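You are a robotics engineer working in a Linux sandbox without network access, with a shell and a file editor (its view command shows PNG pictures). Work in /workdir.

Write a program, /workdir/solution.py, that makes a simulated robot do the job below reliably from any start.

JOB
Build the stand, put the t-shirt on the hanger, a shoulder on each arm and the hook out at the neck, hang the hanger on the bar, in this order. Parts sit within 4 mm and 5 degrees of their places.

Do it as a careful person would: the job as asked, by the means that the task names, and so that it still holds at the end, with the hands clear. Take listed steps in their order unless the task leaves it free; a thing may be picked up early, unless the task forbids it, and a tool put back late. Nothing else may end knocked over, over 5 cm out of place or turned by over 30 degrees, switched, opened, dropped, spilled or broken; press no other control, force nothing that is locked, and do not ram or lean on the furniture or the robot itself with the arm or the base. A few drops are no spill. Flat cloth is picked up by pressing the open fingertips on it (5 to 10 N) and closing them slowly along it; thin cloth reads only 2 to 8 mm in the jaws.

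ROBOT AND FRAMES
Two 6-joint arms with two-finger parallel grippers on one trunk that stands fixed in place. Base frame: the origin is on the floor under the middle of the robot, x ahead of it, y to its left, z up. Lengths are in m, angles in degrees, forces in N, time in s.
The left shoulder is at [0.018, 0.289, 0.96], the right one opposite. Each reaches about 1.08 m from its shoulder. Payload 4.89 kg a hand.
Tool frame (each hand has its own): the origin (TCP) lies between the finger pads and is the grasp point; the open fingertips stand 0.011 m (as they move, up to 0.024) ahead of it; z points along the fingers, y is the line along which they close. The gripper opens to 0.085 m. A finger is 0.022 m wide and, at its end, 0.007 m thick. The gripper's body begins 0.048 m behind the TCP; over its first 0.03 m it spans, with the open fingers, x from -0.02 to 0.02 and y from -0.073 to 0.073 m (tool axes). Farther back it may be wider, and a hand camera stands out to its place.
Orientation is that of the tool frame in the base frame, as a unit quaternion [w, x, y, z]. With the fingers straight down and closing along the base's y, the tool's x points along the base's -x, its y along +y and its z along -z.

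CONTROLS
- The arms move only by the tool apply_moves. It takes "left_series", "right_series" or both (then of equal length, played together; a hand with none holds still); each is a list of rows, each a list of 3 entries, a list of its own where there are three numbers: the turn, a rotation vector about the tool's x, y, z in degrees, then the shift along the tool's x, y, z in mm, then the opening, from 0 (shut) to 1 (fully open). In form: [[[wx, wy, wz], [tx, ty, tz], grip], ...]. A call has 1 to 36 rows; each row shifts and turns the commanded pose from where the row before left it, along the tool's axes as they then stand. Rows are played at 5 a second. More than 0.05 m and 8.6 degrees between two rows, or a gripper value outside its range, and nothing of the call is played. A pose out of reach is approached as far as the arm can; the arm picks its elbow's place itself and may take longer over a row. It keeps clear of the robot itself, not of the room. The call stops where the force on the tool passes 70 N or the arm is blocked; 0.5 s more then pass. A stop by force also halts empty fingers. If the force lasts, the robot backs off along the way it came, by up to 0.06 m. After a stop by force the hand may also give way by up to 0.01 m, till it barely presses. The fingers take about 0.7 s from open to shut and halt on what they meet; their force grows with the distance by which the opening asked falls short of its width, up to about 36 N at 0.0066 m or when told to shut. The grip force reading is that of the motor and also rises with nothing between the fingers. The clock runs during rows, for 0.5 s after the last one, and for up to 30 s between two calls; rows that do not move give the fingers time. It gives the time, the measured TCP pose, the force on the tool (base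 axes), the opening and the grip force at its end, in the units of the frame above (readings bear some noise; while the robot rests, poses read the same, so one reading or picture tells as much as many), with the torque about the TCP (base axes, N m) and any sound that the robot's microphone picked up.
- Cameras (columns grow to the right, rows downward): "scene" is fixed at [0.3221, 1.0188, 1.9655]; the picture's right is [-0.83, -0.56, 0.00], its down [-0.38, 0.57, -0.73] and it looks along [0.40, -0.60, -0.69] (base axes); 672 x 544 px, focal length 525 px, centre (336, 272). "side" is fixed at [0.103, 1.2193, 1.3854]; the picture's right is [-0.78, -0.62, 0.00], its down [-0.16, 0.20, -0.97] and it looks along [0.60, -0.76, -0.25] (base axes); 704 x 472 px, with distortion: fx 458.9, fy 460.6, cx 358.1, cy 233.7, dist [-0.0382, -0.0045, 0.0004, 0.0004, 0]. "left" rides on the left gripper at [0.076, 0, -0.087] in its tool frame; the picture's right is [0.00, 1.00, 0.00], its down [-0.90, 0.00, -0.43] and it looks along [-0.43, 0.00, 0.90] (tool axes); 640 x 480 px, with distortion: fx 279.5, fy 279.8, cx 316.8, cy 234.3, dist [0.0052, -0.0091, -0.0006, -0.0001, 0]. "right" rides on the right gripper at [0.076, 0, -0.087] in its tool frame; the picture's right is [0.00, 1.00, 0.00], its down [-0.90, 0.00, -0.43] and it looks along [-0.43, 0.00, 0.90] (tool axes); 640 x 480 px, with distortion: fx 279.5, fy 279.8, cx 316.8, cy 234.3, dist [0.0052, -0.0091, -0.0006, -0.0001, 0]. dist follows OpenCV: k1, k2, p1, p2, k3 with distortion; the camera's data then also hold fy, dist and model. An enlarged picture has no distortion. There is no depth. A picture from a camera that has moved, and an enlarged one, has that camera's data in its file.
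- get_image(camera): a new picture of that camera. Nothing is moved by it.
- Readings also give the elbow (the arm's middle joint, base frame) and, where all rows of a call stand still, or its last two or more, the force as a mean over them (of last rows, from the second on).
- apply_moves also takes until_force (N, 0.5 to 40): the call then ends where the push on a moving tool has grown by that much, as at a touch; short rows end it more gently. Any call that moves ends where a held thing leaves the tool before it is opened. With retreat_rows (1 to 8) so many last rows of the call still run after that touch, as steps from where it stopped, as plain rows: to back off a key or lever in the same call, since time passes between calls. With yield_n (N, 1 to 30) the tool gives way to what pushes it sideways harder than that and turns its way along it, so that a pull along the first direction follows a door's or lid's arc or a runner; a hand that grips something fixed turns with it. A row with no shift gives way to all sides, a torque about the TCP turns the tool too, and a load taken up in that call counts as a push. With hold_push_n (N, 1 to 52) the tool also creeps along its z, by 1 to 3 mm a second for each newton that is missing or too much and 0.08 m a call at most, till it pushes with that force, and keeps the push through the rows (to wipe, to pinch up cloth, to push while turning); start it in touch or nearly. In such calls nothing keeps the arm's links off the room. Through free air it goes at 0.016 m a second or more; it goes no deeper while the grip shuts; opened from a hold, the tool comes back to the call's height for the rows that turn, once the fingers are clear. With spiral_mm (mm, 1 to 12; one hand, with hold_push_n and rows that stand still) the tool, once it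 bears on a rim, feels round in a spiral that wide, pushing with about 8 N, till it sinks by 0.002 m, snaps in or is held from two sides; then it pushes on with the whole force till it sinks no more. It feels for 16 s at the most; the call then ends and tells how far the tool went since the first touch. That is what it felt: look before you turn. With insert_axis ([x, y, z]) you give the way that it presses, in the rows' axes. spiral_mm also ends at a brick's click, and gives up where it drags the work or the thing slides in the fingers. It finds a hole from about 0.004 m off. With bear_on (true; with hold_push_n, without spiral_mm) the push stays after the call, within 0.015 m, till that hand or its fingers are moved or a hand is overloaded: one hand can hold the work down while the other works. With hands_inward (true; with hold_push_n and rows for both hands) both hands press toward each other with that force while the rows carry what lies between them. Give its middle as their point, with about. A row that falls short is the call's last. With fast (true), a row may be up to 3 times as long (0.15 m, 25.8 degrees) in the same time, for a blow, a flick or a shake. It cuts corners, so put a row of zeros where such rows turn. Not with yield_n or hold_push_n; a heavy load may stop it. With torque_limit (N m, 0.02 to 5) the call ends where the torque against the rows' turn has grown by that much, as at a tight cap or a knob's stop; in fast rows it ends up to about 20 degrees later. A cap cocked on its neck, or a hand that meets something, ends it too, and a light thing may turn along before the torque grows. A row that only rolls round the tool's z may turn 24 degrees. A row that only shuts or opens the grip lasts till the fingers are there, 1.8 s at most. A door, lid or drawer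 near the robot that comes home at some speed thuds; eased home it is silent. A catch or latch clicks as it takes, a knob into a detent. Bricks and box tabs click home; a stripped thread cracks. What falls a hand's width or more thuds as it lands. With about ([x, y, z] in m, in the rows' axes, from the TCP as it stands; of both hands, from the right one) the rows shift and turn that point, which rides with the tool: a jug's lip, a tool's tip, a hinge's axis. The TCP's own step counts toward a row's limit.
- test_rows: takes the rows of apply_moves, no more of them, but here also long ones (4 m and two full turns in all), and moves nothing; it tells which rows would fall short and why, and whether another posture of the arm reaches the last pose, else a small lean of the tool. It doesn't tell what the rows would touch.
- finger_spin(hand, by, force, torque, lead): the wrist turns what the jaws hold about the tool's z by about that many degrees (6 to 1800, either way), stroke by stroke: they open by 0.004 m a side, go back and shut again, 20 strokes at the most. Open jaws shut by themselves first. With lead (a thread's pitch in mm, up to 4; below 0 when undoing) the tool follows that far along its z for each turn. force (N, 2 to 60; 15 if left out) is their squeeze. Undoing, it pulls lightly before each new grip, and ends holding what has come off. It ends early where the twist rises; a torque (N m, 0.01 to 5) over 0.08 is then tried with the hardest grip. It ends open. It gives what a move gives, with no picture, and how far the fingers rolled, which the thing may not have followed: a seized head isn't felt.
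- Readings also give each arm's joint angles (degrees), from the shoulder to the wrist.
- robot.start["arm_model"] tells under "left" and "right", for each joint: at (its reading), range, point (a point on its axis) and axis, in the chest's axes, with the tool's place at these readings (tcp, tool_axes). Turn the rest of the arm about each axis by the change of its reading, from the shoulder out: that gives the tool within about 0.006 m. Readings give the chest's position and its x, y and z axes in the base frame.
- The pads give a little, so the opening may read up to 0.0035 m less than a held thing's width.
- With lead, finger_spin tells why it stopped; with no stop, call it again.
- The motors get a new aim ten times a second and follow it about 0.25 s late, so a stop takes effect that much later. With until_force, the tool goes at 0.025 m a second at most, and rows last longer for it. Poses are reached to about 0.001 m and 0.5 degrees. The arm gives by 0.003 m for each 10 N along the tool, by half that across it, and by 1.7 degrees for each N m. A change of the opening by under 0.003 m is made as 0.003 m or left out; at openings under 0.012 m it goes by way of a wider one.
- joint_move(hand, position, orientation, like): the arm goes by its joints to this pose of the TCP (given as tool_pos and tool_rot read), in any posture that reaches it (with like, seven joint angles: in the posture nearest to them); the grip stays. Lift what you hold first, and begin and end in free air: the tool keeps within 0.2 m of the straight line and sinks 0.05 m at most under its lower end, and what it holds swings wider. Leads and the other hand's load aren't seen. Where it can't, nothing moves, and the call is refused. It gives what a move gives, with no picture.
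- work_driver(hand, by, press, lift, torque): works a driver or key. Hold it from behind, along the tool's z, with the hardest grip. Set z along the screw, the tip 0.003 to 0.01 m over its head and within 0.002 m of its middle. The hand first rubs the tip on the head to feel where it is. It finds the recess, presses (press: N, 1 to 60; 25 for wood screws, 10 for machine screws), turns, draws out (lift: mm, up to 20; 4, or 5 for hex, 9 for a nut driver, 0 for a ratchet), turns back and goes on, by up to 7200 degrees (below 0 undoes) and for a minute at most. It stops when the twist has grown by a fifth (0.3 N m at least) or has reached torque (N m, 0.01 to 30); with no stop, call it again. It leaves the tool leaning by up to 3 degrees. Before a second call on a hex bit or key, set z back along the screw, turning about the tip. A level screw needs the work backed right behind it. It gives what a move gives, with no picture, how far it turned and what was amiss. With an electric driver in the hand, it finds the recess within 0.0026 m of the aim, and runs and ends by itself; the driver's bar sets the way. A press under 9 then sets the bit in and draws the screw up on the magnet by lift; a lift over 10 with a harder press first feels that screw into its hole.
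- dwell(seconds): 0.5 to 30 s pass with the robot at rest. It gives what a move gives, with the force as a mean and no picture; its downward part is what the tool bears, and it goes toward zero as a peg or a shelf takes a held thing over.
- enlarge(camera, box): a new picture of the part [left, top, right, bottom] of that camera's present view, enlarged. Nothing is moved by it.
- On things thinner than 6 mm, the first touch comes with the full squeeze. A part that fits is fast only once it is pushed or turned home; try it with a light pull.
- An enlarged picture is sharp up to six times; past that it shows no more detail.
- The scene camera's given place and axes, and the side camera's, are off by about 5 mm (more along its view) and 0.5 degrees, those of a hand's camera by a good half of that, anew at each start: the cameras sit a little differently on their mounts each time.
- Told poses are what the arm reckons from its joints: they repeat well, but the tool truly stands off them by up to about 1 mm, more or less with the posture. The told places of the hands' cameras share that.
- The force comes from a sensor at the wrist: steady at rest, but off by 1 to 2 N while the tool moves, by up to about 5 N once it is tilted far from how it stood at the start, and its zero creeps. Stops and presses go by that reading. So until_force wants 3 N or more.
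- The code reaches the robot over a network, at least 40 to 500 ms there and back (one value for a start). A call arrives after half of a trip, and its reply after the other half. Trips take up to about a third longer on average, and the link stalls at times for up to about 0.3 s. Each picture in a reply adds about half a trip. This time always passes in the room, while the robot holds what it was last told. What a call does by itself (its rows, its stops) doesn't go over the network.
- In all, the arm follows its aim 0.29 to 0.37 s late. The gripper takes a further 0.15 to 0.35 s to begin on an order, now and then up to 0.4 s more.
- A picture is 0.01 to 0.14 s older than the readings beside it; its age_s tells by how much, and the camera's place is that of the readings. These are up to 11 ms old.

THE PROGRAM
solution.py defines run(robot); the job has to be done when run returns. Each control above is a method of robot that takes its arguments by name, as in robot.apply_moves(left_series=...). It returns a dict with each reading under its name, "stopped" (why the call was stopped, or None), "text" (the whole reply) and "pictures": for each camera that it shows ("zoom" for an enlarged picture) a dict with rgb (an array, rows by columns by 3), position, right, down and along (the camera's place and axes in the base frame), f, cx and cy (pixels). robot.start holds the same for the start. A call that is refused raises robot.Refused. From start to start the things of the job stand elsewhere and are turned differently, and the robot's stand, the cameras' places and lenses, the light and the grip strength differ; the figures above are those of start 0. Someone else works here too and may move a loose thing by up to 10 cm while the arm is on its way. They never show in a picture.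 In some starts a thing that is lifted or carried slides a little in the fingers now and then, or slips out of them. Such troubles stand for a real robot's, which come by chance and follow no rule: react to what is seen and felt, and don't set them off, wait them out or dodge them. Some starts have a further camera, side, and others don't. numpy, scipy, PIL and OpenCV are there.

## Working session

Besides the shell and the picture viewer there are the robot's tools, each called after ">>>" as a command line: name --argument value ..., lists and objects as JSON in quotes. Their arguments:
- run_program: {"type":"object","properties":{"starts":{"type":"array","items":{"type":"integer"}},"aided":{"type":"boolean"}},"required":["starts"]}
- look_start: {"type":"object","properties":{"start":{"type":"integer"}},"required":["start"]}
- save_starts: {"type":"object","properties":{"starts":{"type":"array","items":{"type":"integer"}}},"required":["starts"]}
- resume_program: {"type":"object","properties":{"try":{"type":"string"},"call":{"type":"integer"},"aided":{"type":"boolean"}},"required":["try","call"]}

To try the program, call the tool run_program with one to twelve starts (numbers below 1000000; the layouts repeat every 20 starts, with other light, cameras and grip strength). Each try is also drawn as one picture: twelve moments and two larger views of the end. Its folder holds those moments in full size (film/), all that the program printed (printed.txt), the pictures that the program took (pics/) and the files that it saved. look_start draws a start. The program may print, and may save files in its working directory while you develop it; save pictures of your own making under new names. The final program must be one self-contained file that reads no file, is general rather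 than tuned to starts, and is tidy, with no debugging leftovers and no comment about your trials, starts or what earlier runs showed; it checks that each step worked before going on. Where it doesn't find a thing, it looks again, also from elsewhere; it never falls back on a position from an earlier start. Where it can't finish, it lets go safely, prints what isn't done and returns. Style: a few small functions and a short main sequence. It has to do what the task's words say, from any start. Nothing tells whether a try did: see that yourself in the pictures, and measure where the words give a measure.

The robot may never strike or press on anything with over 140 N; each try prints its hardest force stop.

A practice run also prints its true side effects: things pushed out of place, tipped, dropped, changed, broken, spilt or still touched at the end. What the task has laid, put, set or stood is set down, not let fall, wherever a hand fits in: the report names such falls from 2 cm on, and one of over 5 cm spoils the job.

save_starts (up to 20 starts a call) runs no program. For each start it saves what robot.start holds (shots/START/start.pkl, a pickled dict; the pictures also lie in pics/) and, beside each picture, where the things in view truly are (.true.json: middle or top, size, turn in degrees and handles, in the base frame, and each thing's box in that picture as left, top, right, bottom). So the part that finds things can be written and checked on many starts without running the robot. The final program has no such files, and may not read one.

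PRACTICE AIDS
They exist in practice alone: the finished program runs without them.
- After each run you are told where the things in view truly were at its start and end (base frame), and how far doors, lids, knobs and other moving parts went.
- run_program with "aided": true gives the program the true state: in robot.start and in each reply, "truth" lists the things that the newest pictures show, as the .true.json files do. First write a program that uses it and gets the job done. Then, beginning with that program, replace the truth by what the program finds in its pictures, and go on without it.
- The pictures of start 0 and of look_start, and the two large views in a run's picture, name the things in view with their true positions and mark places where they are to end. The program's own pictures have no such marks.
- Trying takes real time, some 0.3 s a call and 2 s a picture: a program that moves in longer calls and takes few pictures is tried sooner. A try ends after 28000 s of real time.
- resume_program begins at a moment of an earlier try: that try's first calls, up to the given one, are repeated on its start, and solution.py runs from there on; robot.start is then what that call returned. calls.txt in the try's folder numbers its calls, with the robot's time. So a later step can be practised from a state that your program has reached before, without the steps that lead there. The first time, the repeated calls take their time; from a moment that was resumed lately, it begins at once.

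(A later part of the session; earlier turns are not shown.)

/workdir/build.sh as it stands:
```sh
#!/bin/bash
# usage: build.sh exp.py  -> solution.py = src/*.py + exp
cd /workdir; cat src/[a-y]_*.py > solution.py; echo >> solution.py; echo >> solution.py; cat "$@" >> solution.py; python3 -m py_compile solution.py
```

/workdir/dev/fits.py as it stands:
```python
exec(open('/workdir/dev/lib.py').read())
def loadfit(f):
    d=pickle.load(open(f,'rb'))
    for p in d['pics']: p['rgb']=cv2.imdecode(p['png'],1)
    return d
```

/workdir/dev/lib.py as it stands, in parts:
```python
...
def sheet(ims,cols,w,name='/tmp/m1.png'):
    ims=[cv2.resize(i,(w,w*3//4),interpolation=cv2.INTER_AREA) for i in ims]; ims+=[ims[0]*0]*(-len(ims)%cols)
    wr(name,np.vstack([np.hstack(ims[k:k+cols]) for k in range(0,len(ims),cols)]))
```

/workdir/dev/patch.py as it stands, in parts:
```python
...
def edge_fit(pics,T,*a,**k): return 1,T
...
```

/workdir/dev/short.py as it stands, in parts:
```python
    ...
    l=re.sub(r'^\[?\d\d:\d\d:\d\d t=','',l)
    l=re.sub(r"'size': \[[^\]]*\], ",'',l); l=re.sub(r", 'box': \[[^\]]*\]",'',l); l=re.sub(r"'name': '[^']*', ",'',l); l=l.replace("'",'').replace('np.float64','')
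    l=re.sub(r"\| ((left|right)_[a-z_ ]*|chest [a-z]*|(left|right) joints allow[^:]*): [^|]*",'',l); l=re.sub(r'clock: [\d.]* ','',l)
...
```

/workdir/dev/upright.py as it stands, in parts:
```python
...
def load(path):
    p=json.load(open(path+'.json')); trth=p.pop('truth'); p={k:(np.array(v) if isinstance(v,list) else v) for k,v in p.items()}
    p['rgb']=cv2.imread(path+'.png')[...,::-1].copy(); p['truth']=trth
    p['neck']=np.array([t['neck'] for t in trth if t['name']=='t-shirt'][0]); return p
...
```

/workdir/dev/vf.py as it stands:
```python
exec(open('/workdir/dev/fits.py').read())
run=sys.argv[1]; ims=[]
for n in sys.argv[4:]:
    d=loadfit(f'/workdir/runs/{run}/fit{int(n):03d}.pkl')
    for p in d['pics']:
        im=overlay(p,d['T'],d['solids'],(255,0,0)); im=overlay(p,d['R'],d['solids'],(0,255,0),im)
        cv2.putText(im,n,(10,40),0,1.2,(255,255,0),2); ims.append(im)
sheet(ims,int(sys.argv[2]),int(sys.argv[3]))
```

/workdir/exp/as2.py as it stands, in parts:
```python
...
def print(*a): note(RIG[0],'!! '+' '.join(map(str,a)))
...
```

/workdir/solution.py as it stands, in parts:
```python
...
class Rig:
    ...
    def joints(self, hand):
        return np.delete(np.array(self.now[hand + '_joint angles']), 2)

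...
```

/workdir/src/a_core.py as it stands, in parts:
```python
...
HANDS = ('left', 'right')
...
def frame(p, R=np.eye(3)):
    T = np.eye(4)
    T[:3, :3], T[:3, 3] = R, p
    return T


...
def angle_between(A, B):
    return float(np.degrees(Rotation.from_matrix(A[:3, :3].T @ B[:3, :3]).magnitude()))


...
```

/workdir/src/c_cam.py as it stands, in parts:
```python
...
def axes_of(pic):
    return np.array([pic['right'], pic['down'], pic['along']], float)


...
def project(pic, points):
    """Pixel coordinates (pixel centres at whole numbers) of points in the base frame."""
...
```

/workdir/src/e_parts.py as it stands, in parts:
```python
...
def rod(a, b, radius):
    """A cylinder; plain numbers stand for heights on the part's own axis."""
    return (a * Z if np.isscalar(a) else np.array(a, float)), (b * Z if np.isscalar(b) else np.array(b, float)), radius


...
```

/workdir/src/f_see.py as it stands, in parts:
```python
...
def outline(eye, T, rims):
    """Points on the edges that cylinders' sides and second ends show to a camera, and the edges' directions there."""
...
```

View /tmp/m1.png

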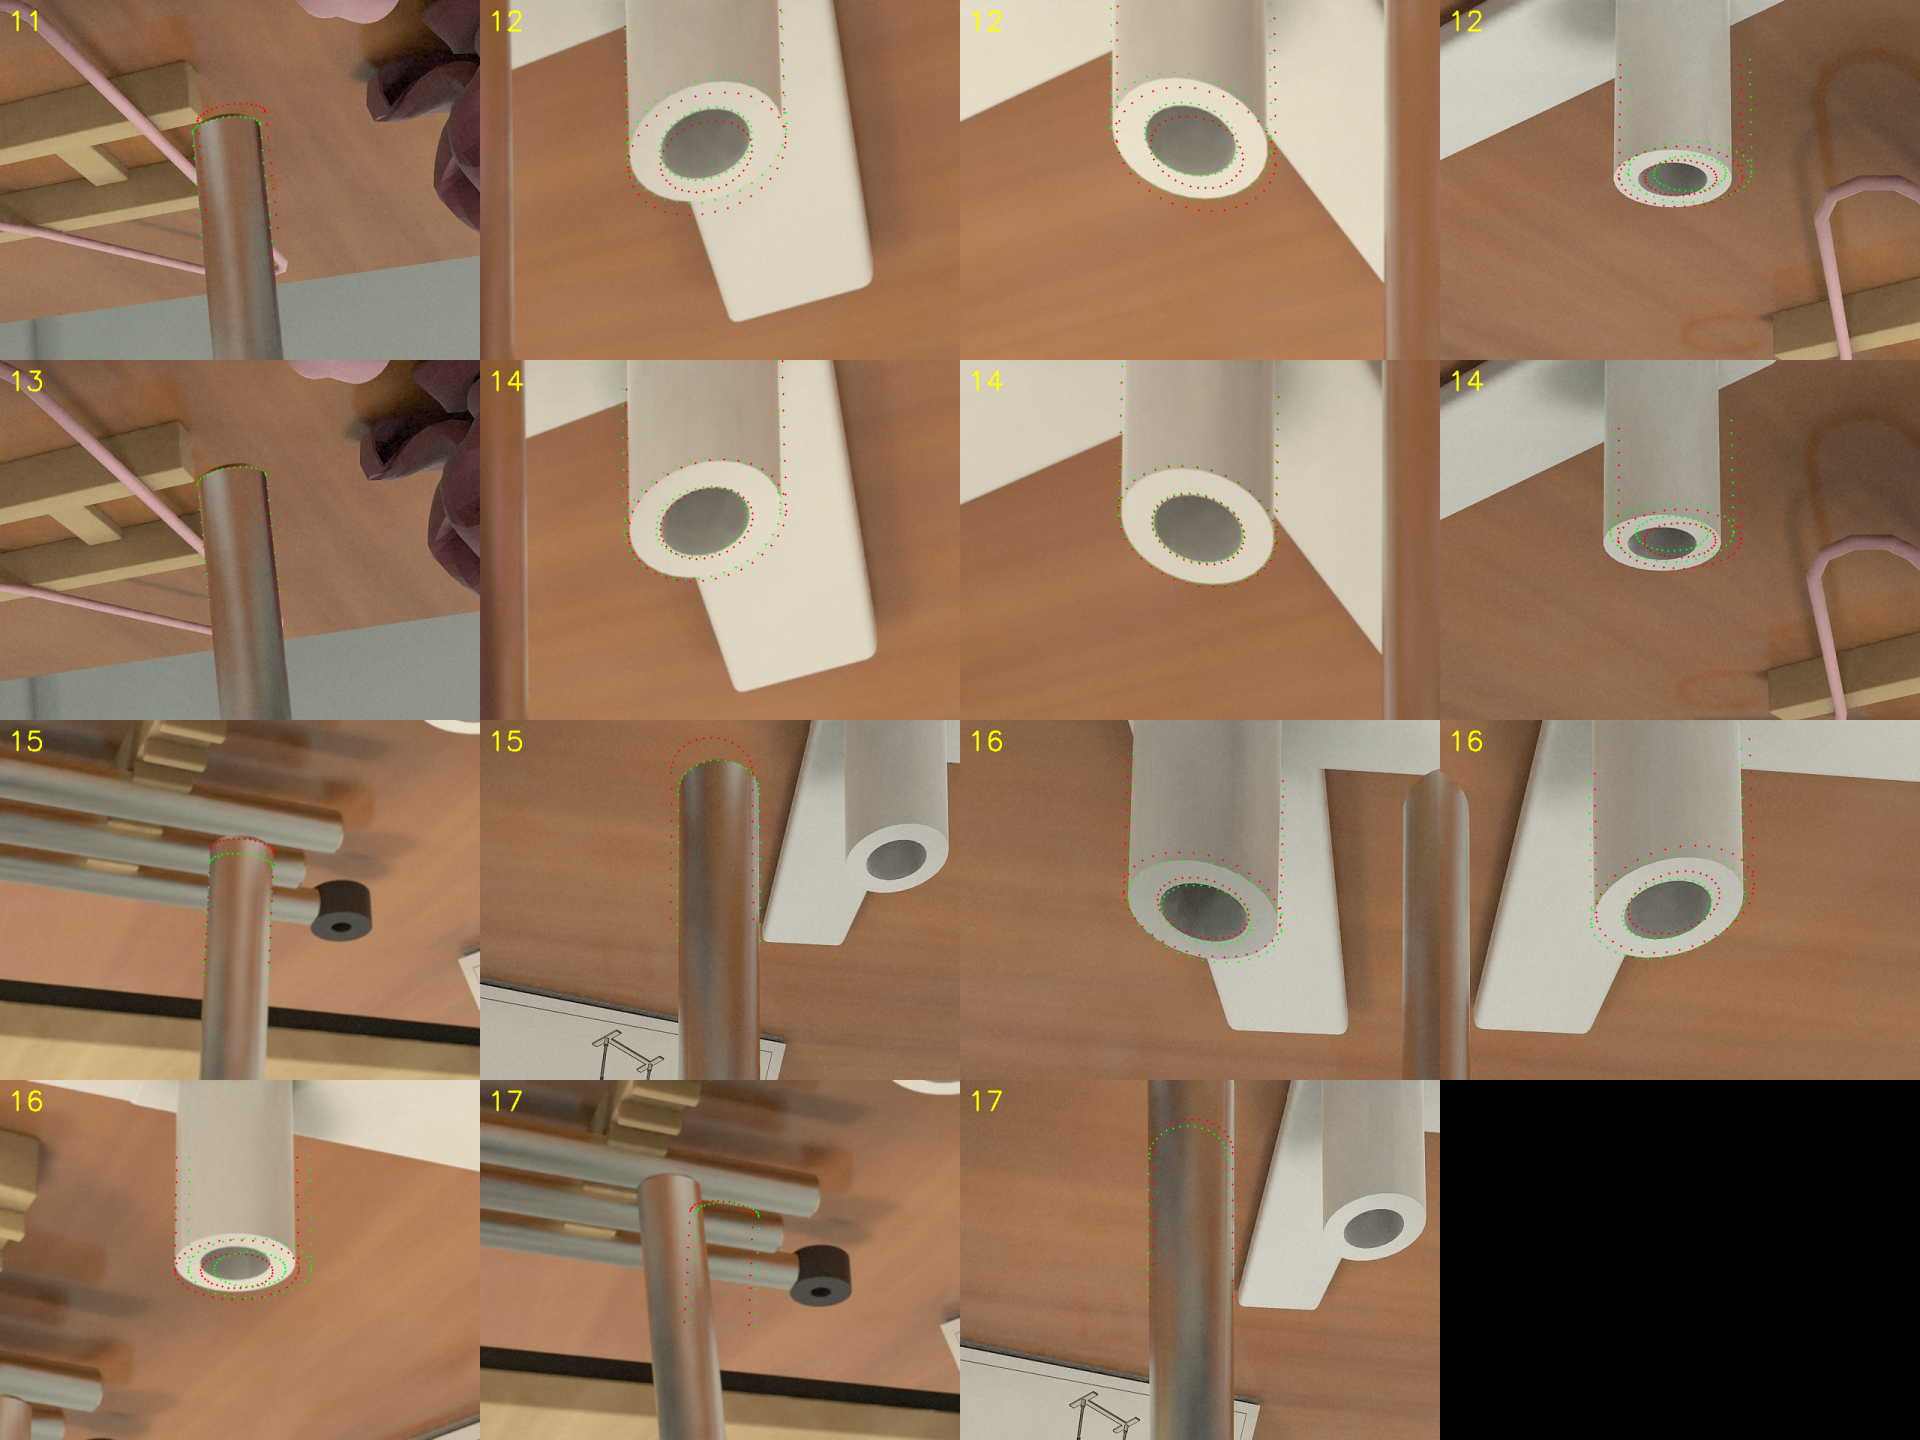

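```bash
cd /workdir && tail -22 runs/022_start20/calls.txt | cut -c1-420; echo; tail -5 runs/022_start20/printed.txt | cut -c1-300; grep -h "cal \[" runs/02[012]*/log.txt runs/019*/log.txt | cut -c11-100
```

```text
200 416.6 s enlarge
201 416.8 s enlarge
202 417.0 s enlarge
203 421.3 s apply_moves
204 421.8 s get_image
205 423.4 s apply_moves
206 424.5 s apply_moves
207 427.9 s apply_moves
208 429.6 s apply_moves
209 432.0 s apply_moves
210 433.6 s apply_moves
211 434.9 s apply_moves
212 435.0 s get_image
213 440.6 s apply_moves
214 440.8 s enlarge
215 446.5 s apply_moves
216 448.5 s apply_moves
217 457.0 s apply_moves
218 458.2 s apply_moves
219 461.1 s apply_moves
220 466.2 s apply_moves
221 466.3 s get_image

t=47.6] cal [-0.5507 -2.0356 -1.5068] [0.693  0.5516]
t=73.9] cal [1.7106 0.3417 2.6992] [-0.7053  0.4166]
t=47.0] cal [ 2.7075 -0.423  -3.9844] [ 0.1648 -1.1075]
t=70.8] cal [-0.6517 -0.4628 -0.5847] [-2.0437  1.1142]
t=48.0] cal [2.4678 3.3675 0.4619] [-0.4588 -1.5743]
t=73.3] cal [-0.023  -0.6531  2.5459] [0.74  1.025]
t=47.8] cal [-0.3202 -0.9239  1.6446] [ 1.8739 -0.2104]
t=72.8] cal [0.4823 2.4492 2.5409] [-1.2129  0.118 ]
t=40.3] cal [-0.0726 -0.9312  2.7459] [-0.868   1.0638]
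t=62.9] cal [ 1.4634  1.1756 -1.1039] [-0.0565  0.2674]
t=48.7] cal [ 2.187  -0.7289  1.322 ] [0.8494 0.5589]
t=75.6] cal [-2.3582  1.3156  2.0405] [-1.0426 -0.8507]
t=45.2] cal [ 4.8422  3.4684 -0.0871] [ 0.9225 -0.0667]
t=68.6] cal [-1.4998 -3.0548  2.2772] [-0.744  -0.2324]
t=41.3] cal [-2.3999 -0.7383  3.7394] [ 2.3501 -0.7052]
t=63.0] cal [-2.4791  0.0251  4.0251] [-1.6883 -0.0272]
t=47.0] cal [ 2.7015 -3.059  -5.3743] [1.8014 0.1713]
t=71.0] cal [0.4558 2.2053 5.2227] [-1.7289 -0.3555]
t=47.3] cal [ 2.4582  0.6061 -1.7161] [-2.2077  0.1077]
t=74.9] cal [ 0.5918 -0.4108 -3.8388] [ 1.3587 -0.3808]
t=49.8] cal [-1.5089  0.4004  3.711 ] [1.4139 1.1843]
t=76.1] cal [-0.9128 -1.7507  1.7767] [-0.8391  0.0007]
t=41.5] cal [-1.6207  0.1603 -0.7057] [-0.1936 -0.4162]
t=62.6] cal [-3.3045  1.2207  5.8695] [-2.5685  1.0807]
t=46.8] cal [-0.494  -1.5899 -2.5512] [0.8497 0.7654]
t=71.0] cal [1.4372 0.5525 2.6663] [-0.7374  0.4977]
t=48.2] cal [ 2.5841 -0.4417 -2.9989] [ 0.1546 -1.1153]
t=74.1] cal [-0.762   0.0225 -0.6608] [-1.794  1.186]
t=46.9] cal [2.3688 3.2323 0.4466] [-0.408  -1.6876]
t=70.8] cal [ 0.3379 -0.8749  1.7831] [0.7523 1.0729]
t=48.3] cal [-0.3269 -0.6584  1.5342] [ 1.9502 -0.2621]
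t=73.5] cal [0.6569 2.6905 2.2524] [-1.1116  0.1311]
t=41.1] cal [ 0.2168 -0.7515  2.967 ] [-1.0517  0.7675]
t=63.6] cal [ 1.2135  1.0721 -0.8985] [-0.0893  0.3068]
t=47.6] cal [ 2.441  -0.6567  1.102 ] [0.8385 0.5887]
t=75.2] cal [-2.4157  1.3623  2.4013] [-0.9344 -0.8616]
t=43.2] cal [-2.3498 -1.1112  3.349 ] [ 2.2575 -0.6171]
t=64.7] cal [-2.7179 -0.4133  4.3996] [-1.7642 -0.0451]
t=48.8] cal [ 2.4699 -4.1937 -3.0282] [ 1.5471 -0.0773]
t=72.8] cal [0.5509 2.1919 5.4208] [-1.7615 -0.3652]
t=48.0] cal [ 2.9141  1.1718 -2.7251] [-1.7739  0.438 ]
t=73.9] cal [-0.0641  0.3891 -2.8532] [1.1621 0.3014]
t=49.5] cal [-1.4095  0.4867  3.7577] [1.3582 1.0911]
t=75.9] cal [-0.8671 -1.7198  2.2869] [-0.837  -0.0064]
t=41.5] cal [4.4685 2.1203 0.5782] [-1.9652 -0.6858]
t=63.0] cal [-0.8225 -2.4548 -2.243 ] [ 1.0045 -0.8632]
t=44.8] cal [1.2924 1.7321 2.4394] [0.0075 0.1906]
t=67.4] cal [-3.093  -1.1214  0.3649] [-1.0291 -0.0737]
t=47.9] cal [ 2.6134 -2.9886 -4.3709] [ 2.0683 -0.0063]
t=73.8] cal [0.606  2.0767 5.573 ] [-1.769  -0.4102]
t=43.6] cal [-2.3944 -0.736   9.4509] [ 1.3459 -0.0925]
t=67.5] cal [ 1.6613 -0.1781 -1.5442] [ 1.5422 -0.3311]
t=43.4] cal [-1.2368  0.7274 -1.0231] [-0.9611  0.5889]
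t=67.8] cal [ 1.669   1.0547 -0.0355] [0.0526 0.6172]
t=47.2] cal [ 3.3292 -0.0535  3.1355] [-0.6993  0.3079]
t=72.5] cal [ 1.3096 -1.4516 -0.9266] [-1.0422 -0.1576]
```

```bash
cd /workdir && grep pecks runs/022_start24/log.txt | tail -1 | sed 's/np.float64//g'; python3 dev/vf.py 022_start24 4 480 33 34 35 36 37 && echo ok; tail -12 runs/022_start26/log.txt | cut -c11-200 | sed 's/np.float64//g'
```

```text
[06:05:11 t=1039.4] pecks [(0.6), (0.3), (-0.1), (-0.2), (-0.4), (-1.2), (-1.9), (-2.3), (-2.9), (-3.1), (-3.6), (-4.1), (-4.3), (-5.1), (-5.0)]
ok
t=1457.4] grip knob before [-1, 0, 0] yaw -55.0 tilt 5 after [-3, -1, -3] yaw -55.0 tilt 5
t=1464.5] fit46 n3 0.08 d [-20.2  11.4   0.2] 0.0deg
t=1464.5] mouth right knob vs truth [ -959.2   267.5 -1444. ]
t=1464.5] OVERRIDE mouth
t=1471.7] pecks [(-5.4)]
t=1477.0]    stop None ['heard: pop']
t=1478.4] press False went 20.1 F [ 0.4  0.  -0.8]
t=1480.2]    stop None ['heard: thud, thud']
t=1494.4] press False went 31.1 F [0.4 0.2 0.8]
t=1496.7] !! the right knob may not be home
t=1496.7] == right knob [39, -354, -2] yaw 167.0 tilt 13
t=1501.2] end head[0.93, 0.093, 1.408]8 bar[0.926, -0.102, 1.371]16 knob[0.93, 0.087, 1.449]13
```

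View /tmp/m1.png

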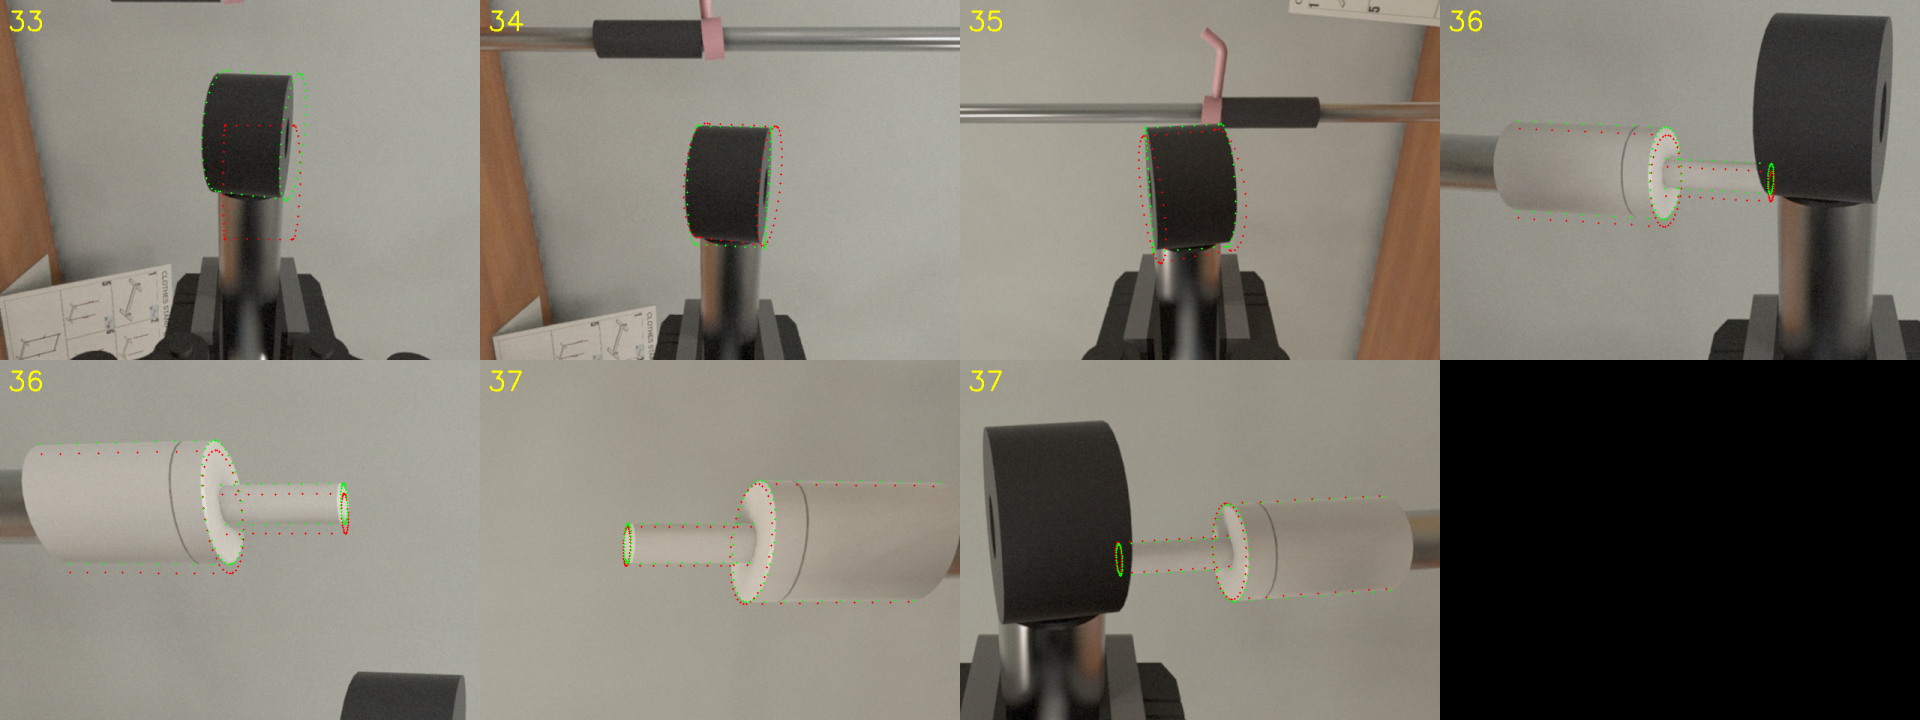

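```bash
cd /workdir && tail -34 runs/022_start26/log.txt | head -24 | cut -c11-200 | sed 's/np.float64//g'; cat shots/0/pics/000_left.json | head -c 900
```

```text
t=1195.8] pecks [(-3.2), (-9.7)]
t=1201.9] pecks [(-11.0)]
t=1206.6] home -4.4 F [-4.1  1.9 -0.2] [-0.1 -4.3  1.8]
t=1226.0] pick left knob 0.92 err [-1, -1, 0] yaw 112.0 tilt 85 myyaw -68
t=1238.3] gap 0.0248
t=1257.0] fit43 n2 0.60 d [ 1.7 -1.5  1.4] 0.0deg
t=1257.0] grip knob before [0, 1, -1] yaw 162.0 tilt 1 after [2, -1, 1] yaw 162.0 tilt 1
t=1264.5] fit44 n3 0.32 d [ -1.1 -37.6  -1.2] 0.0deg
t=1264.5] mouth left knob vs truth [-0.2 -0.2 -1.2]
t=1290.2] pecks [(1.8), (1.5), (1.9), (1.9), (-5.6)]
t=1295.4]    stop None ['heard: snap']
t=1295.4] press True went 7.8 F [ 0.7 -2.1 22.8]
t=1300.2] == left knob [3, 40, 0] yaw 162.0 tilt 7
t=1310.6] pick right knob 0.93 err [-1, 2, 0] yaw -95.0 tilt 85 myyaw 84
t=1322.8] !! the right hand missed the knob; trying again
t=1372.5] pick right knob 0.83 err [0, 1, 0] yaw 58.0 tilt 180 myyaw 0
t=1384.4] gap 0.0237
t=1399.2] pick right knob 0.82 err [1, 0, 0] yaw 117.0 tilt 180 myyaw 0
t=1411.4] gap 0.0244
t=1428.6] pick right knob 0.90 err [0, 0, 0] yaw -172.0 tilt 83 myyaw -90
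t=1442.4] gap 0.0244
t=1457.4] fit45 n2 0.64 d [-2.2 -1.6 -3. ] 0.0deg
t=1457.4] grip knob before [-1, 0, 0] yaw -55.0 tilt 5 after [-3, -1, -3] yaw -55.0 tilt 5
t=1464.5] fit46 n3 0.08 d [-20.2  11.4   0.2] 0.0deg
{"position": [0.2626, 0.1901, 1.5072], "right": [-0.0012, 1.0, 0.0016], "down": [0.9033, 0.0004, 0.4291], "along": [0.4291, 0.002, -0.9033], "f": 279.5, "cx": 316.8, "cy": 234.3, "fy": 279.8, "dist": [0.0052, -0.0091, -0.0006, -0.0001, 0], "model": "radial", "age_s": 0.047}
```

View /workdir/runs/022_start20/film.png

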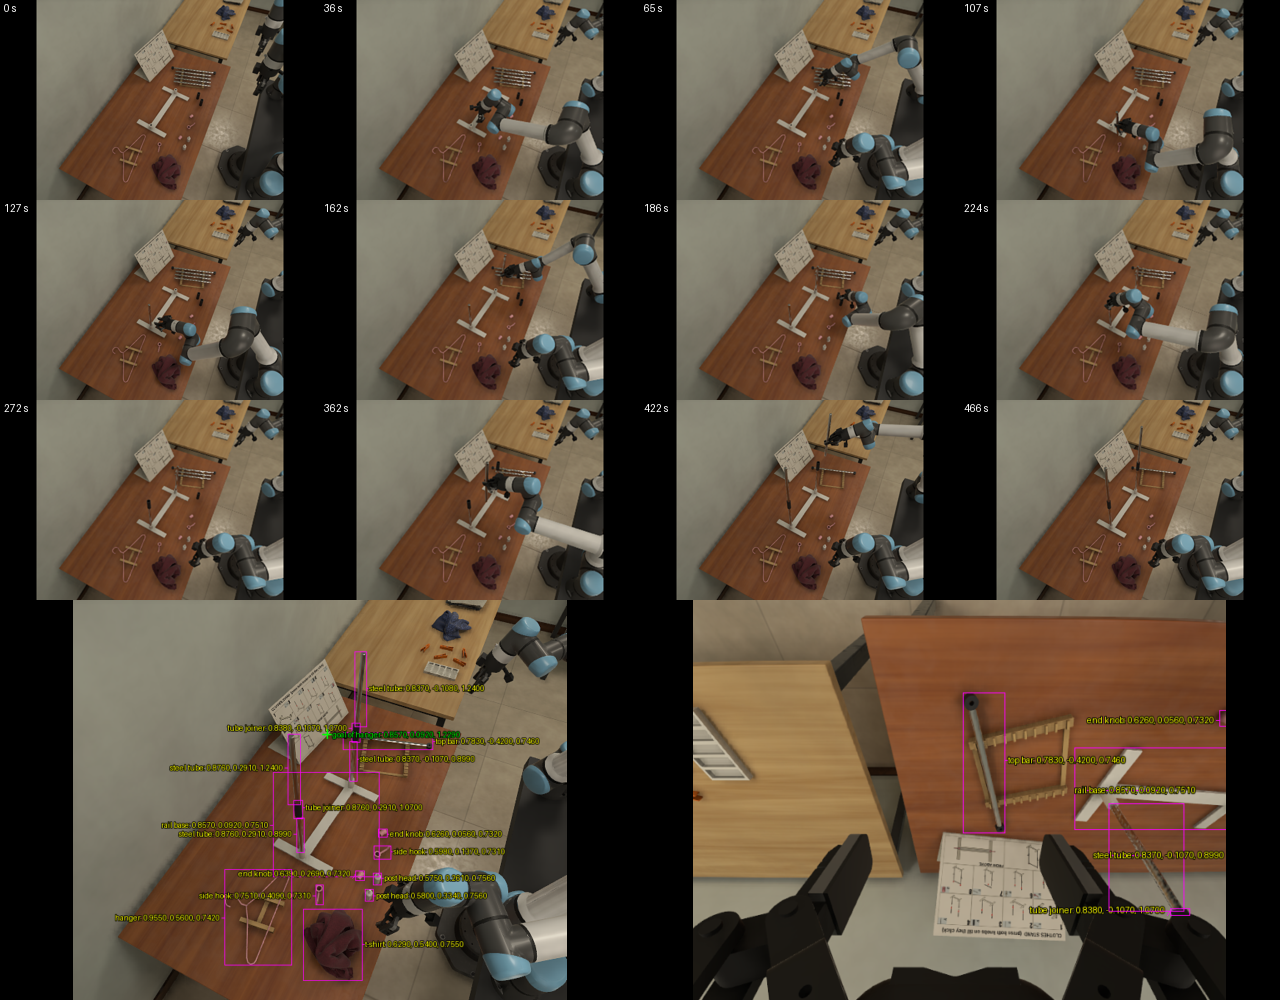

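```bash
cd /workdir && cat > /tmp/t1.py <<'E'
exec(open('/workdir/dev/lib.py').read())
ims=[]
for n in range(20):
    s=pickle.load(open(f'shots/{n}/start.pkl','rb'))
    for h in HANDS:
        p=s['pictures'][h]; w,x,y,z=s[h+'_tool_rot']; T=frame(s[h+'_tool_pos'],Rotation.from_quat([x,y,z,w]).as_matrix())
        A=axes_of(p)@T[:3,:3]
        if n<5: print(n,h,(np.array(p['position'])-T[:3,3])@T[:3,:3]*1000,A[0],A[2],p['f'],p['cx'],p['cy'],p['rgb'].shape,s[h+'_finger_gap'])
        if n<3: ims.append((255*(p['rgb']/255.)**0.6).astype(np.uint8))
sheet(ims,3,640)
E
python3 /tmp/t1.py
```

```text
0 left [ 75.5  -0.3 -88.1] [ 0.0012  1.     -0.0016] [-0.4291  0.002   0.9033] 279.5 316.8 234.3 (480, 640, 3) 0.0851
0 right [ 76.3   0.6 -87.1] [ 0.001   1.     -0.0009] [-0.4294  0.0012  0.9031] 279.5 316.8 234.3 (480, 640, 3) 0.0851
1 left [ 75.4  -0.2 -88. ] [0.001  1.     0.0003] [-0.4308  0.0002  0.9025] 279.5 316.8 234.3 (480, 640, 3) 0.0852
1 right [ 76.1264   0.7    -86.8524] [0.0006 1.     0.0006] [-0.4291 -0.0003  0.9033] 279.5 316.8 234.3 (480, 640, 3) 0.0852
2 left [ 75.3  -0.3 -88. ] [-0.0004  1.      0.0004] [-0.4304 -0.0005  0.9026] 279.5 316.8 234.3 (480, 640, 3) 0.0853
2 right [ 76.1253   0.726  -86.8513] [-0.0014  1.      0.0015] [-0.431  -0.002   0.9024] 279.5 316.8 234.3 (480, 640, 3) 0.0853
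3 left [ 75.6  -0.4 -87.9] [0.001 1.    0.   ] [-0.4301  0.0005  0.9028] 279.5 316.8 234.3 (480, 640, 3) 0.0852
3 right [ 76.1   0.8 -86.6] [0.0016 1.     0.0001] [-0.4301  0.0006  0.9028] 279.5 316.8 234.3 (480, 640, 3) 0.0852
4 left [ 75.2  -0.2 -88.2] [ 0.0009  1.     -0.0001] [-0.4299  0.0005  0.9029] 279.5 316.8 234.3 (480, 640, 3) 0.0853
4 right [ 76.2   0.8 -87. ] [ 0.0005  1.     -0.0005] [-0.4304  0.0006  0.9026] 279.5 316.8 234.3 (480, 640, 3) 0.0853
```

View /tmp/m1.png

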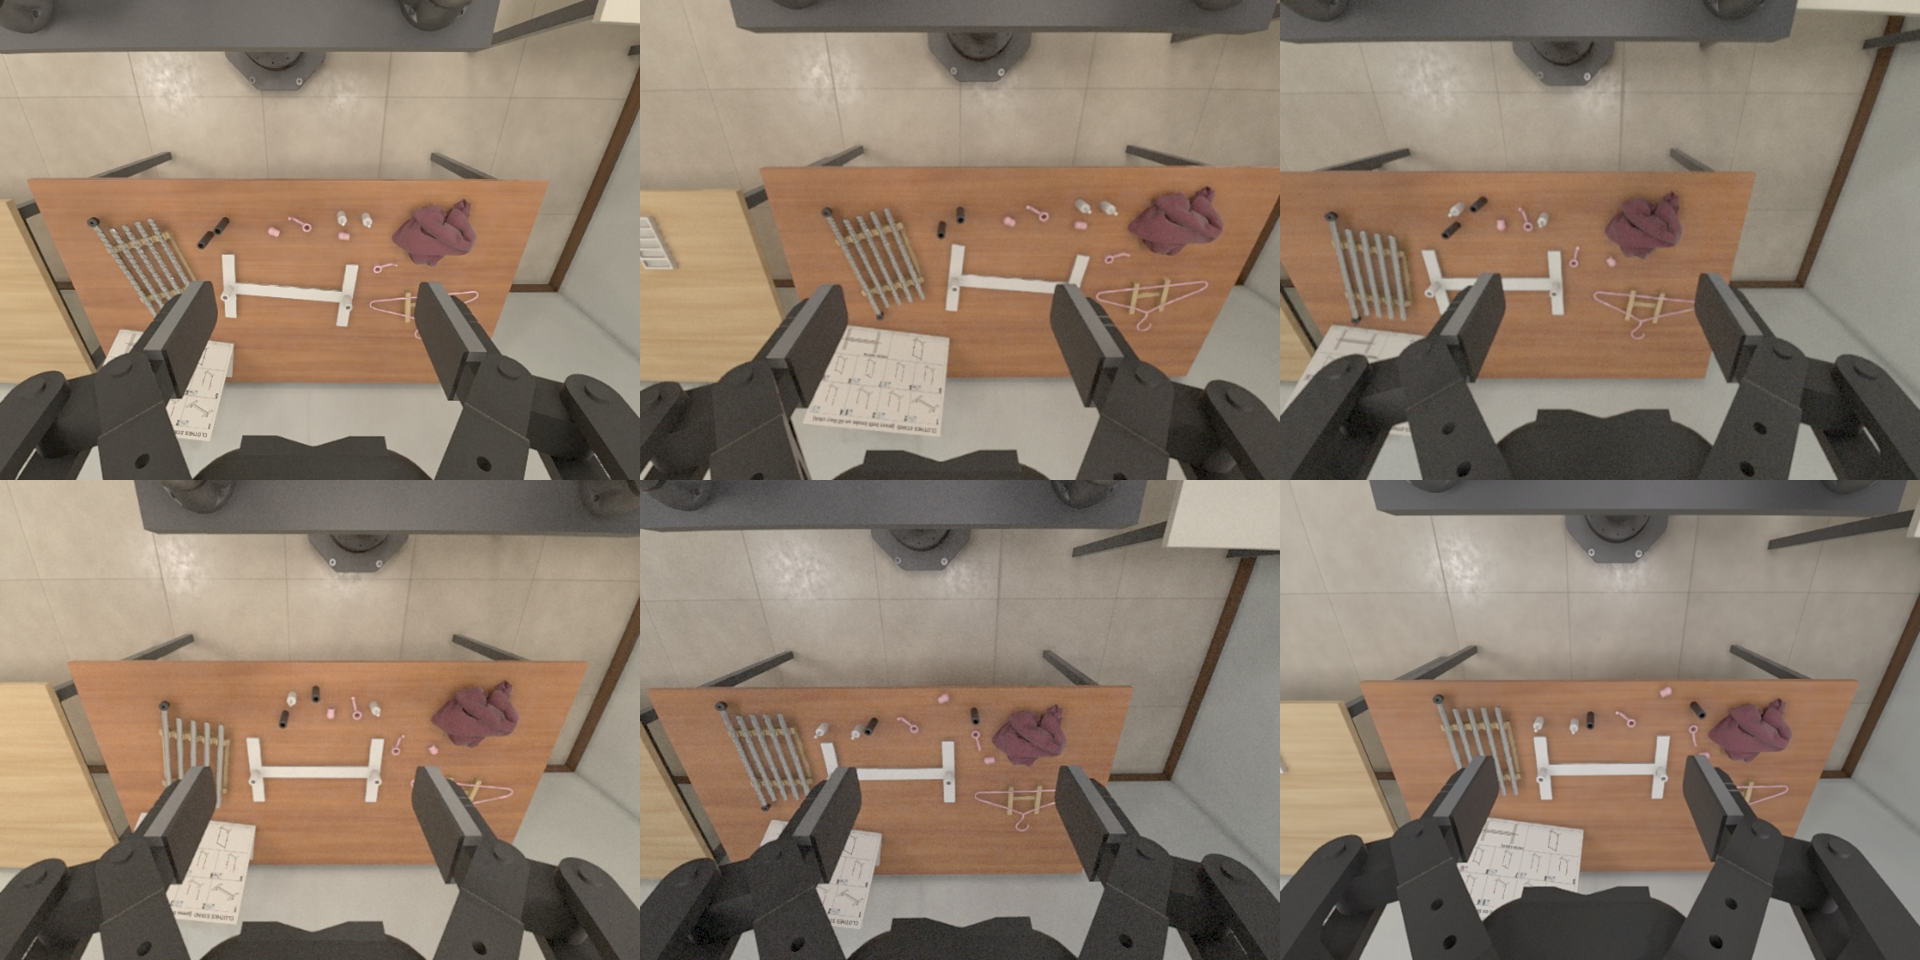

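>>> save_starts --starts '[20,21,24,26,46,59,73,99]'

```text
shots/20: start.pkl, pics/000_scene.true.json, pics/000_right.true.json, pics/000_left.true.json, pics/000_side.true.json
shots/21: start.pkl, pics/000_scene.true.json, pics/000_right.true.json, pics/000_left.true.json, pics/000_side.true.json
shots/24: start.pkl, pics/000_scene.true.json, pics/000_right.true.json, pics/000_left.true.json, pics/000_side.true.json
shots/26: start.pkl, pics/000_scene.true.json, pics/000_right.true.json, pics/000_left.true.json, pics/000_side.true.json
shots/46: start.pkl, pics/000_scene.true.json, pics/000_right.true.json, pics/000_left.true.json, pics/000_side.true.json
shots/59: start.pkl, pics/000_scene.true.json, pics/000_right.true.json, pics/000_left.true.json, pics/000_side.true.json
shots/73: start.pkl, pics/000_scene.true.json, pics/000_right.true.json, pics/000_left.true.json, pics/000_side.true.json
shots/99: start.pkl, pics/000_scene.true.json, pics/000_right.true.json, pics/000_left.true.json, pics/000_side.true.json
```

```bash
cd /workdir && cat > /tmp/t1.py <<'E'
exec(open('/workdir/dev/lib.py').read())
ims=[]
def pads(tip=0.011,w=0.011,th=0.007):
    L=[(-w,0,-0.024),(-w,0,tip),(w,0,tip),(w,th,tip),(w,th,0.0)]
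    return [rod([a[0],s*(0.0425+a[1]),a[2]],[b[0],s*(0.0425+b[1]),b[2]],0) for s in (1,-1) for a,b in zip(L,L[1:])]
res=[]
for n in [20,21,24,26,46,59,73,99]+list(range(20)):
    s=pickle.load(open(f'shots/{n}/start.pkl','rb'))
    cal=[l.split('cal ')[1].split(']')[0] for f in sorted(glob.glob(f'runs/0*_start{n}/log.txt'))[-1:] for l in open(f) if '] cal [' in l]
    for k,h in enumerate(HANDS):
        p={a:np.array(b) if isinstance(b,list) else b for a,b in s['pictures'][h].items()}; w,x,y,z=s[h+'_tool_rot']; T=frame(s[h+'_tool_pos'],Rotation.from_quat([x,y,z,w]).as_matrix())
        sc,R=edge_fit([p],T,pads(),list(0.009*T[:3,:3].T))
        d=-(R-T)[:3,3]@T[:3,:3]*1000; res.append(d)
        if n>=20: print(n,h,round(sc,2),d.round(1),cal[k] if len(cal)>k else '')
        if n in(20,24,26):
            im=cv2.resize((255*(p['rgb']/255.)**0.6).astype(np.uint8),None,fx=4,fy=4,interpolation=cv2.INTER_CUBIC)
            for u in project(p,outline(p['position'],R,pads())[0]): cv2.circle(im,tuple(np.round((u+.5)*4).astype(int)),2,(0,255,0),-1)
            ims.append(np.hstack([im[1040:1520,620:940],im[1040:1520,1600:1920]]))
res=np.array(res); print(res[0::2].mean(0),res[1::2].mean(0),res.std(0))
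sheet(ims,3,640)
E
python3 /tmp/t1.py
```

```text
20 left 0.76 [-2.  -1.9  5.4] [-2.3498 -1.1112  3.349 
20 right 0.79 [-1.7 -0.1  6.4] [-2.7179 -0.4133  4.3996
21 left 0.79 [2.4 2.3 5.1] [1.2924 1.7321 2.4394
21 right 0.78 [-2.7 -1.3  1. ] [-3.093  -1.1214  0.3649
24 left 0.79 [ 2.9 -2.8 -3.7] [ 2.4699 -4.1937 -3.0282
24 right 0.79 [1.  1.9 7.9] [0.5509 2.1919 5.4208
26 left 0.81 [3.8 0.9 0.9] [ 2.9141  1.1718 -2.7251
26 right 0.79 [ 1.7  0.  -4. ] [-0.0641  0.3891 -2.8532
46 left 0.72 [-2.5  0.9 10.5] [-2.3944 -0.736   9.4509
46 right 0.78 [ 2.1  0.  -1.1] [ 1.6613 -0.1781 -1.5442
59 left 0.78 [-1.8  0.8  1.7] [-1.6207  0.1603 -0.7057
59 right 0.75 [-2.   1.4  7.9] [-3.3045  1.2207  5.8695
73 left 0.81 [-0.9  1.9  1.2] [-1.2368  0.7274 -1.0231
73 right 0.8 [2.1 0.8 1.6] [ 1.669   1.0547 -0.0355
99 left 0.78 [ 4.5 -0.9  5.5] [ 3.3292 -0.0535  3.1355
99 right 0.77 [ 1.6 -1.8  0.6] [ 1.3096 -1.4516 -0.9266
[1.4732 0.1188 2.8357] [ 0.2491 -0.4232  3.2054] [2.1729 1.8234 3.4511]
```

View /tmp/m1.png

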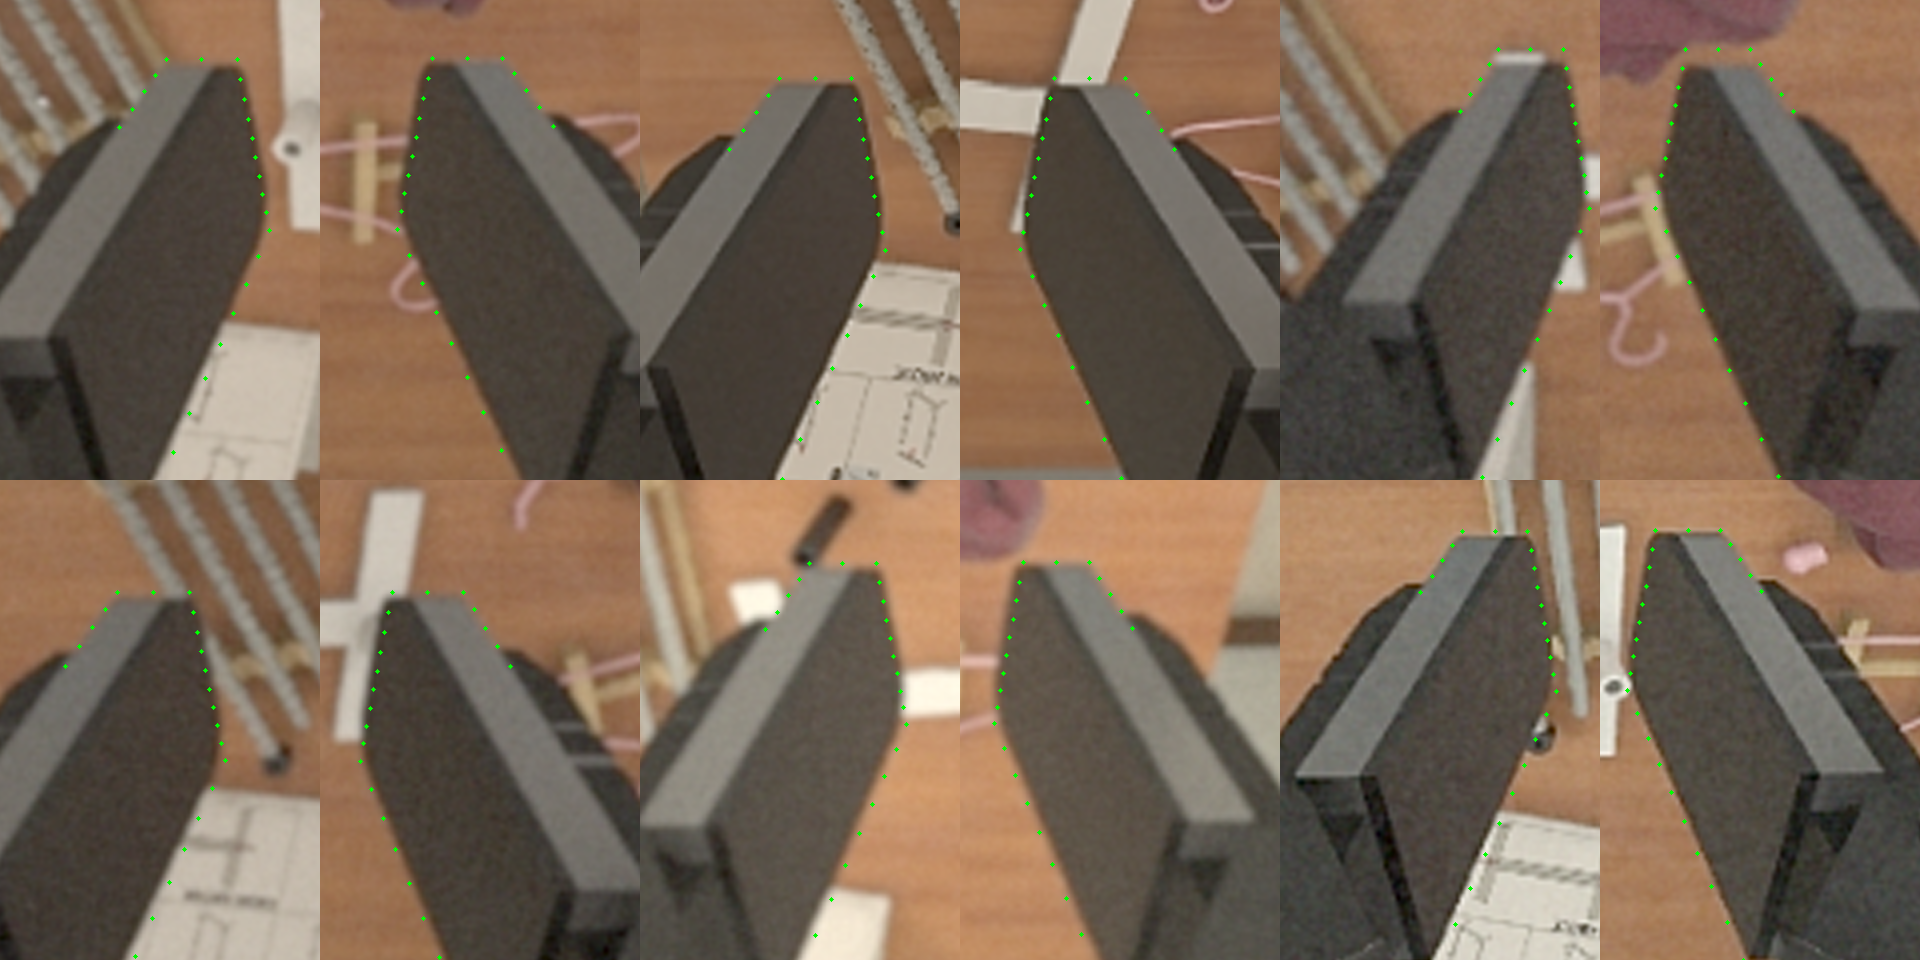

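```bash
cd /workdir && cat > /tmp/t1.py <<'E'
exec(open('/workdir/dev/lib.py').read())
def pads(tip,w,th,g,back):
    L=[(-w,0,-0.024),(-w,0,tip),(w,0,tip),(w,th,tip),(w,th,back),(w,0,back)]
    return [rod([a[0],s*(g+a[1]),a[2]],[b[0],s*(g+b[1]),b[2]],0) for s in (1,-1) for a,b in zip(L,L[1:])]
D=[]
for n in [20,21,24,26,46,59,73,99]:
    s=pickle.load(open(f'shots/{n}/start.pkl','rb'))
    cal=[np.array(l.split('cal [')[1].split(']')[0].split(),float) for f in sorted(glob.glob(f'runs/0*_start{n}/log.txt'))[-1:] for l in open(f) if '] cal [' in l]
    for k,h in enumerate(HANDS):
        p={a:np.array(b) if isinstance(b,list) else b for a,b in s['pictures'][h].items()}; w,x,y,z=s[h+'_tool_rot']; T=frame(s[h+'_tool_pos'],Rotation.from_quat([x,y,z,w]).as_matrix())
        D.append((p,T,cal[k]))
for par in [(0.011,0.011,0.007,0.0425,-0.0265),(0.011,0.0105,0.0075,0.0427,-0.0265),(0.011,0.0105,0.0075,0.043,-0.0265),(0.011,0.011,0.0075,0.0435,-0.0265),(0.0105,0.011,0.0075,0.0427,-0.027),(0.010,0.0105,0.0075,0.0427,-0.0275)]:
    r=[];S=[]
    for p,T,c in D:
        sc,R=edge_fit([p],T,pads(*par),list(0.011*T[:3,:3].T),trust=0)
        sc,R=edge_fit([p],R,pads(*par),list(0.0011*T[:3,:3].T),[1.5*p['along']],trust=0)
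        r.append(np.r_[-(R-T)[:3,3]@T[:3,:3]*1000-c,angle_between(R,T)]); S.append(sc)
    print(par,round(np.mean(S),3),np.mean(r,0).round(2),np.std(r,0).round(2))
E
python3 /tmp/t1.py
```

```text
(0.011, 0.011, 0.007, 0.0425, -0.0265) 0.746 [ 0.74 -0.02  0.51  0.19] [1.09 1.08 2.21 0.25]
(0.011, 0.0105, 0.0075, 0.0427, -0.0265) 0.763 [0.98 0.17 0.77 0.19] [0.53 0.73 1.35 0.18]
(0.011, 0.0105, 0.0075, 0.043, -0.0265) 0.767 [ 1.45  0.17 -0.39  0.2 ] [0.5  0.72 1.36 0.14]
(0.011, 0.011, 0.0075, 0.0435, -0.0265) 0.765 [ 2.45  0.18 -1.45  0.18] [0.49 0.71 1.33 0.14]
(0.0105, 0.011, 0.0075, 0.0427, -0.027) 0.745 [ 1.41  0.01 -0.01  0.14] [1.08 1.02 2.14 0.13]
(0.01, 0.0105, 0.0075, 0.0427, -0.0275) 0.763 [ 1.02  0.15 -0.18  0.24] [0.52 0.72 1.35 0.22]
```

```bash
cd /workdir && cat exp/as0.py; cat > /tmp/x.py <<'E'
_tr=travel
def travel(rig,hand,goal,opening=None,rest=0):
    t=rig.now['clock']; q0=rig.joints(hand); _tr(rig,hand,goal,opening,rest)
    if any(p.kind=='hook' for p in rig.loose) and not any(p.kind=='tube' for p in rig.loose) and hand=='left': sys.stderr.write(f"{t} {hand} {goal[:3,3].round(3)} {rig.joints(hand).round()} z{goal[:3,2].round(2)}\n")
import sys
E
cp solution.py /tmp/sol_keep.py; ./build.sh exp/as0.py /tmp/x.py && python3 dev/fake.py 20 2>&1 | head -20
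```

```text
def run(robot):
    build_stand(Rig(robot))
315.1 left [0.75  0.012 1.251] [ 12.  21.  71. 134.  60. -29.] z[ 0.46 -0.61 -0.64]
319.0 left [0.5  0.5  1.12] [-34. -20. 116. 113.  79. -32.] z[ 0.34  0.   -0.94]
357.8 left [0.618 0.069 1.12 ] [ 12.  25. 122. 236.  67.  90.] z[ 0.82 -0.57  0.  ]
372.0 left [0.819 0.279 1.433] [ -2.  17.  78. 185.  83.  90.] z[ 1.   -0.09  0.  ]
375.1 left [0.828 0.379 1.433] [-13.  16.  79. 185.  72.  90.] z[ 1.   -0.09  0.  ]
413.0 left [0.819 0.416 0.855] [-10.  46.  67. 108.  89.  17.] z[-0.08 -0.04 -1.  ]
416.9 left [0.76  0.38  0.827] [ -2.  42.  80. 117. 107. 106.] z[-0.09  0.3  -0.95]
20 ok 805.8 calls 296 cpu 4 tuL167/60 tuR127/60 joL60/40 joR60/40 tuR127/60 tuL187/60 tuR127/60 hoR27/20 hoL5/90 hoL27/20 hoR5/90 heR49/15 heL15/90 heL49/15 heR15/90 baR12/0 baL8/90 baR8/90 knL16/90 the left knob may not be home
knR16/90 the right knob may not be home
```

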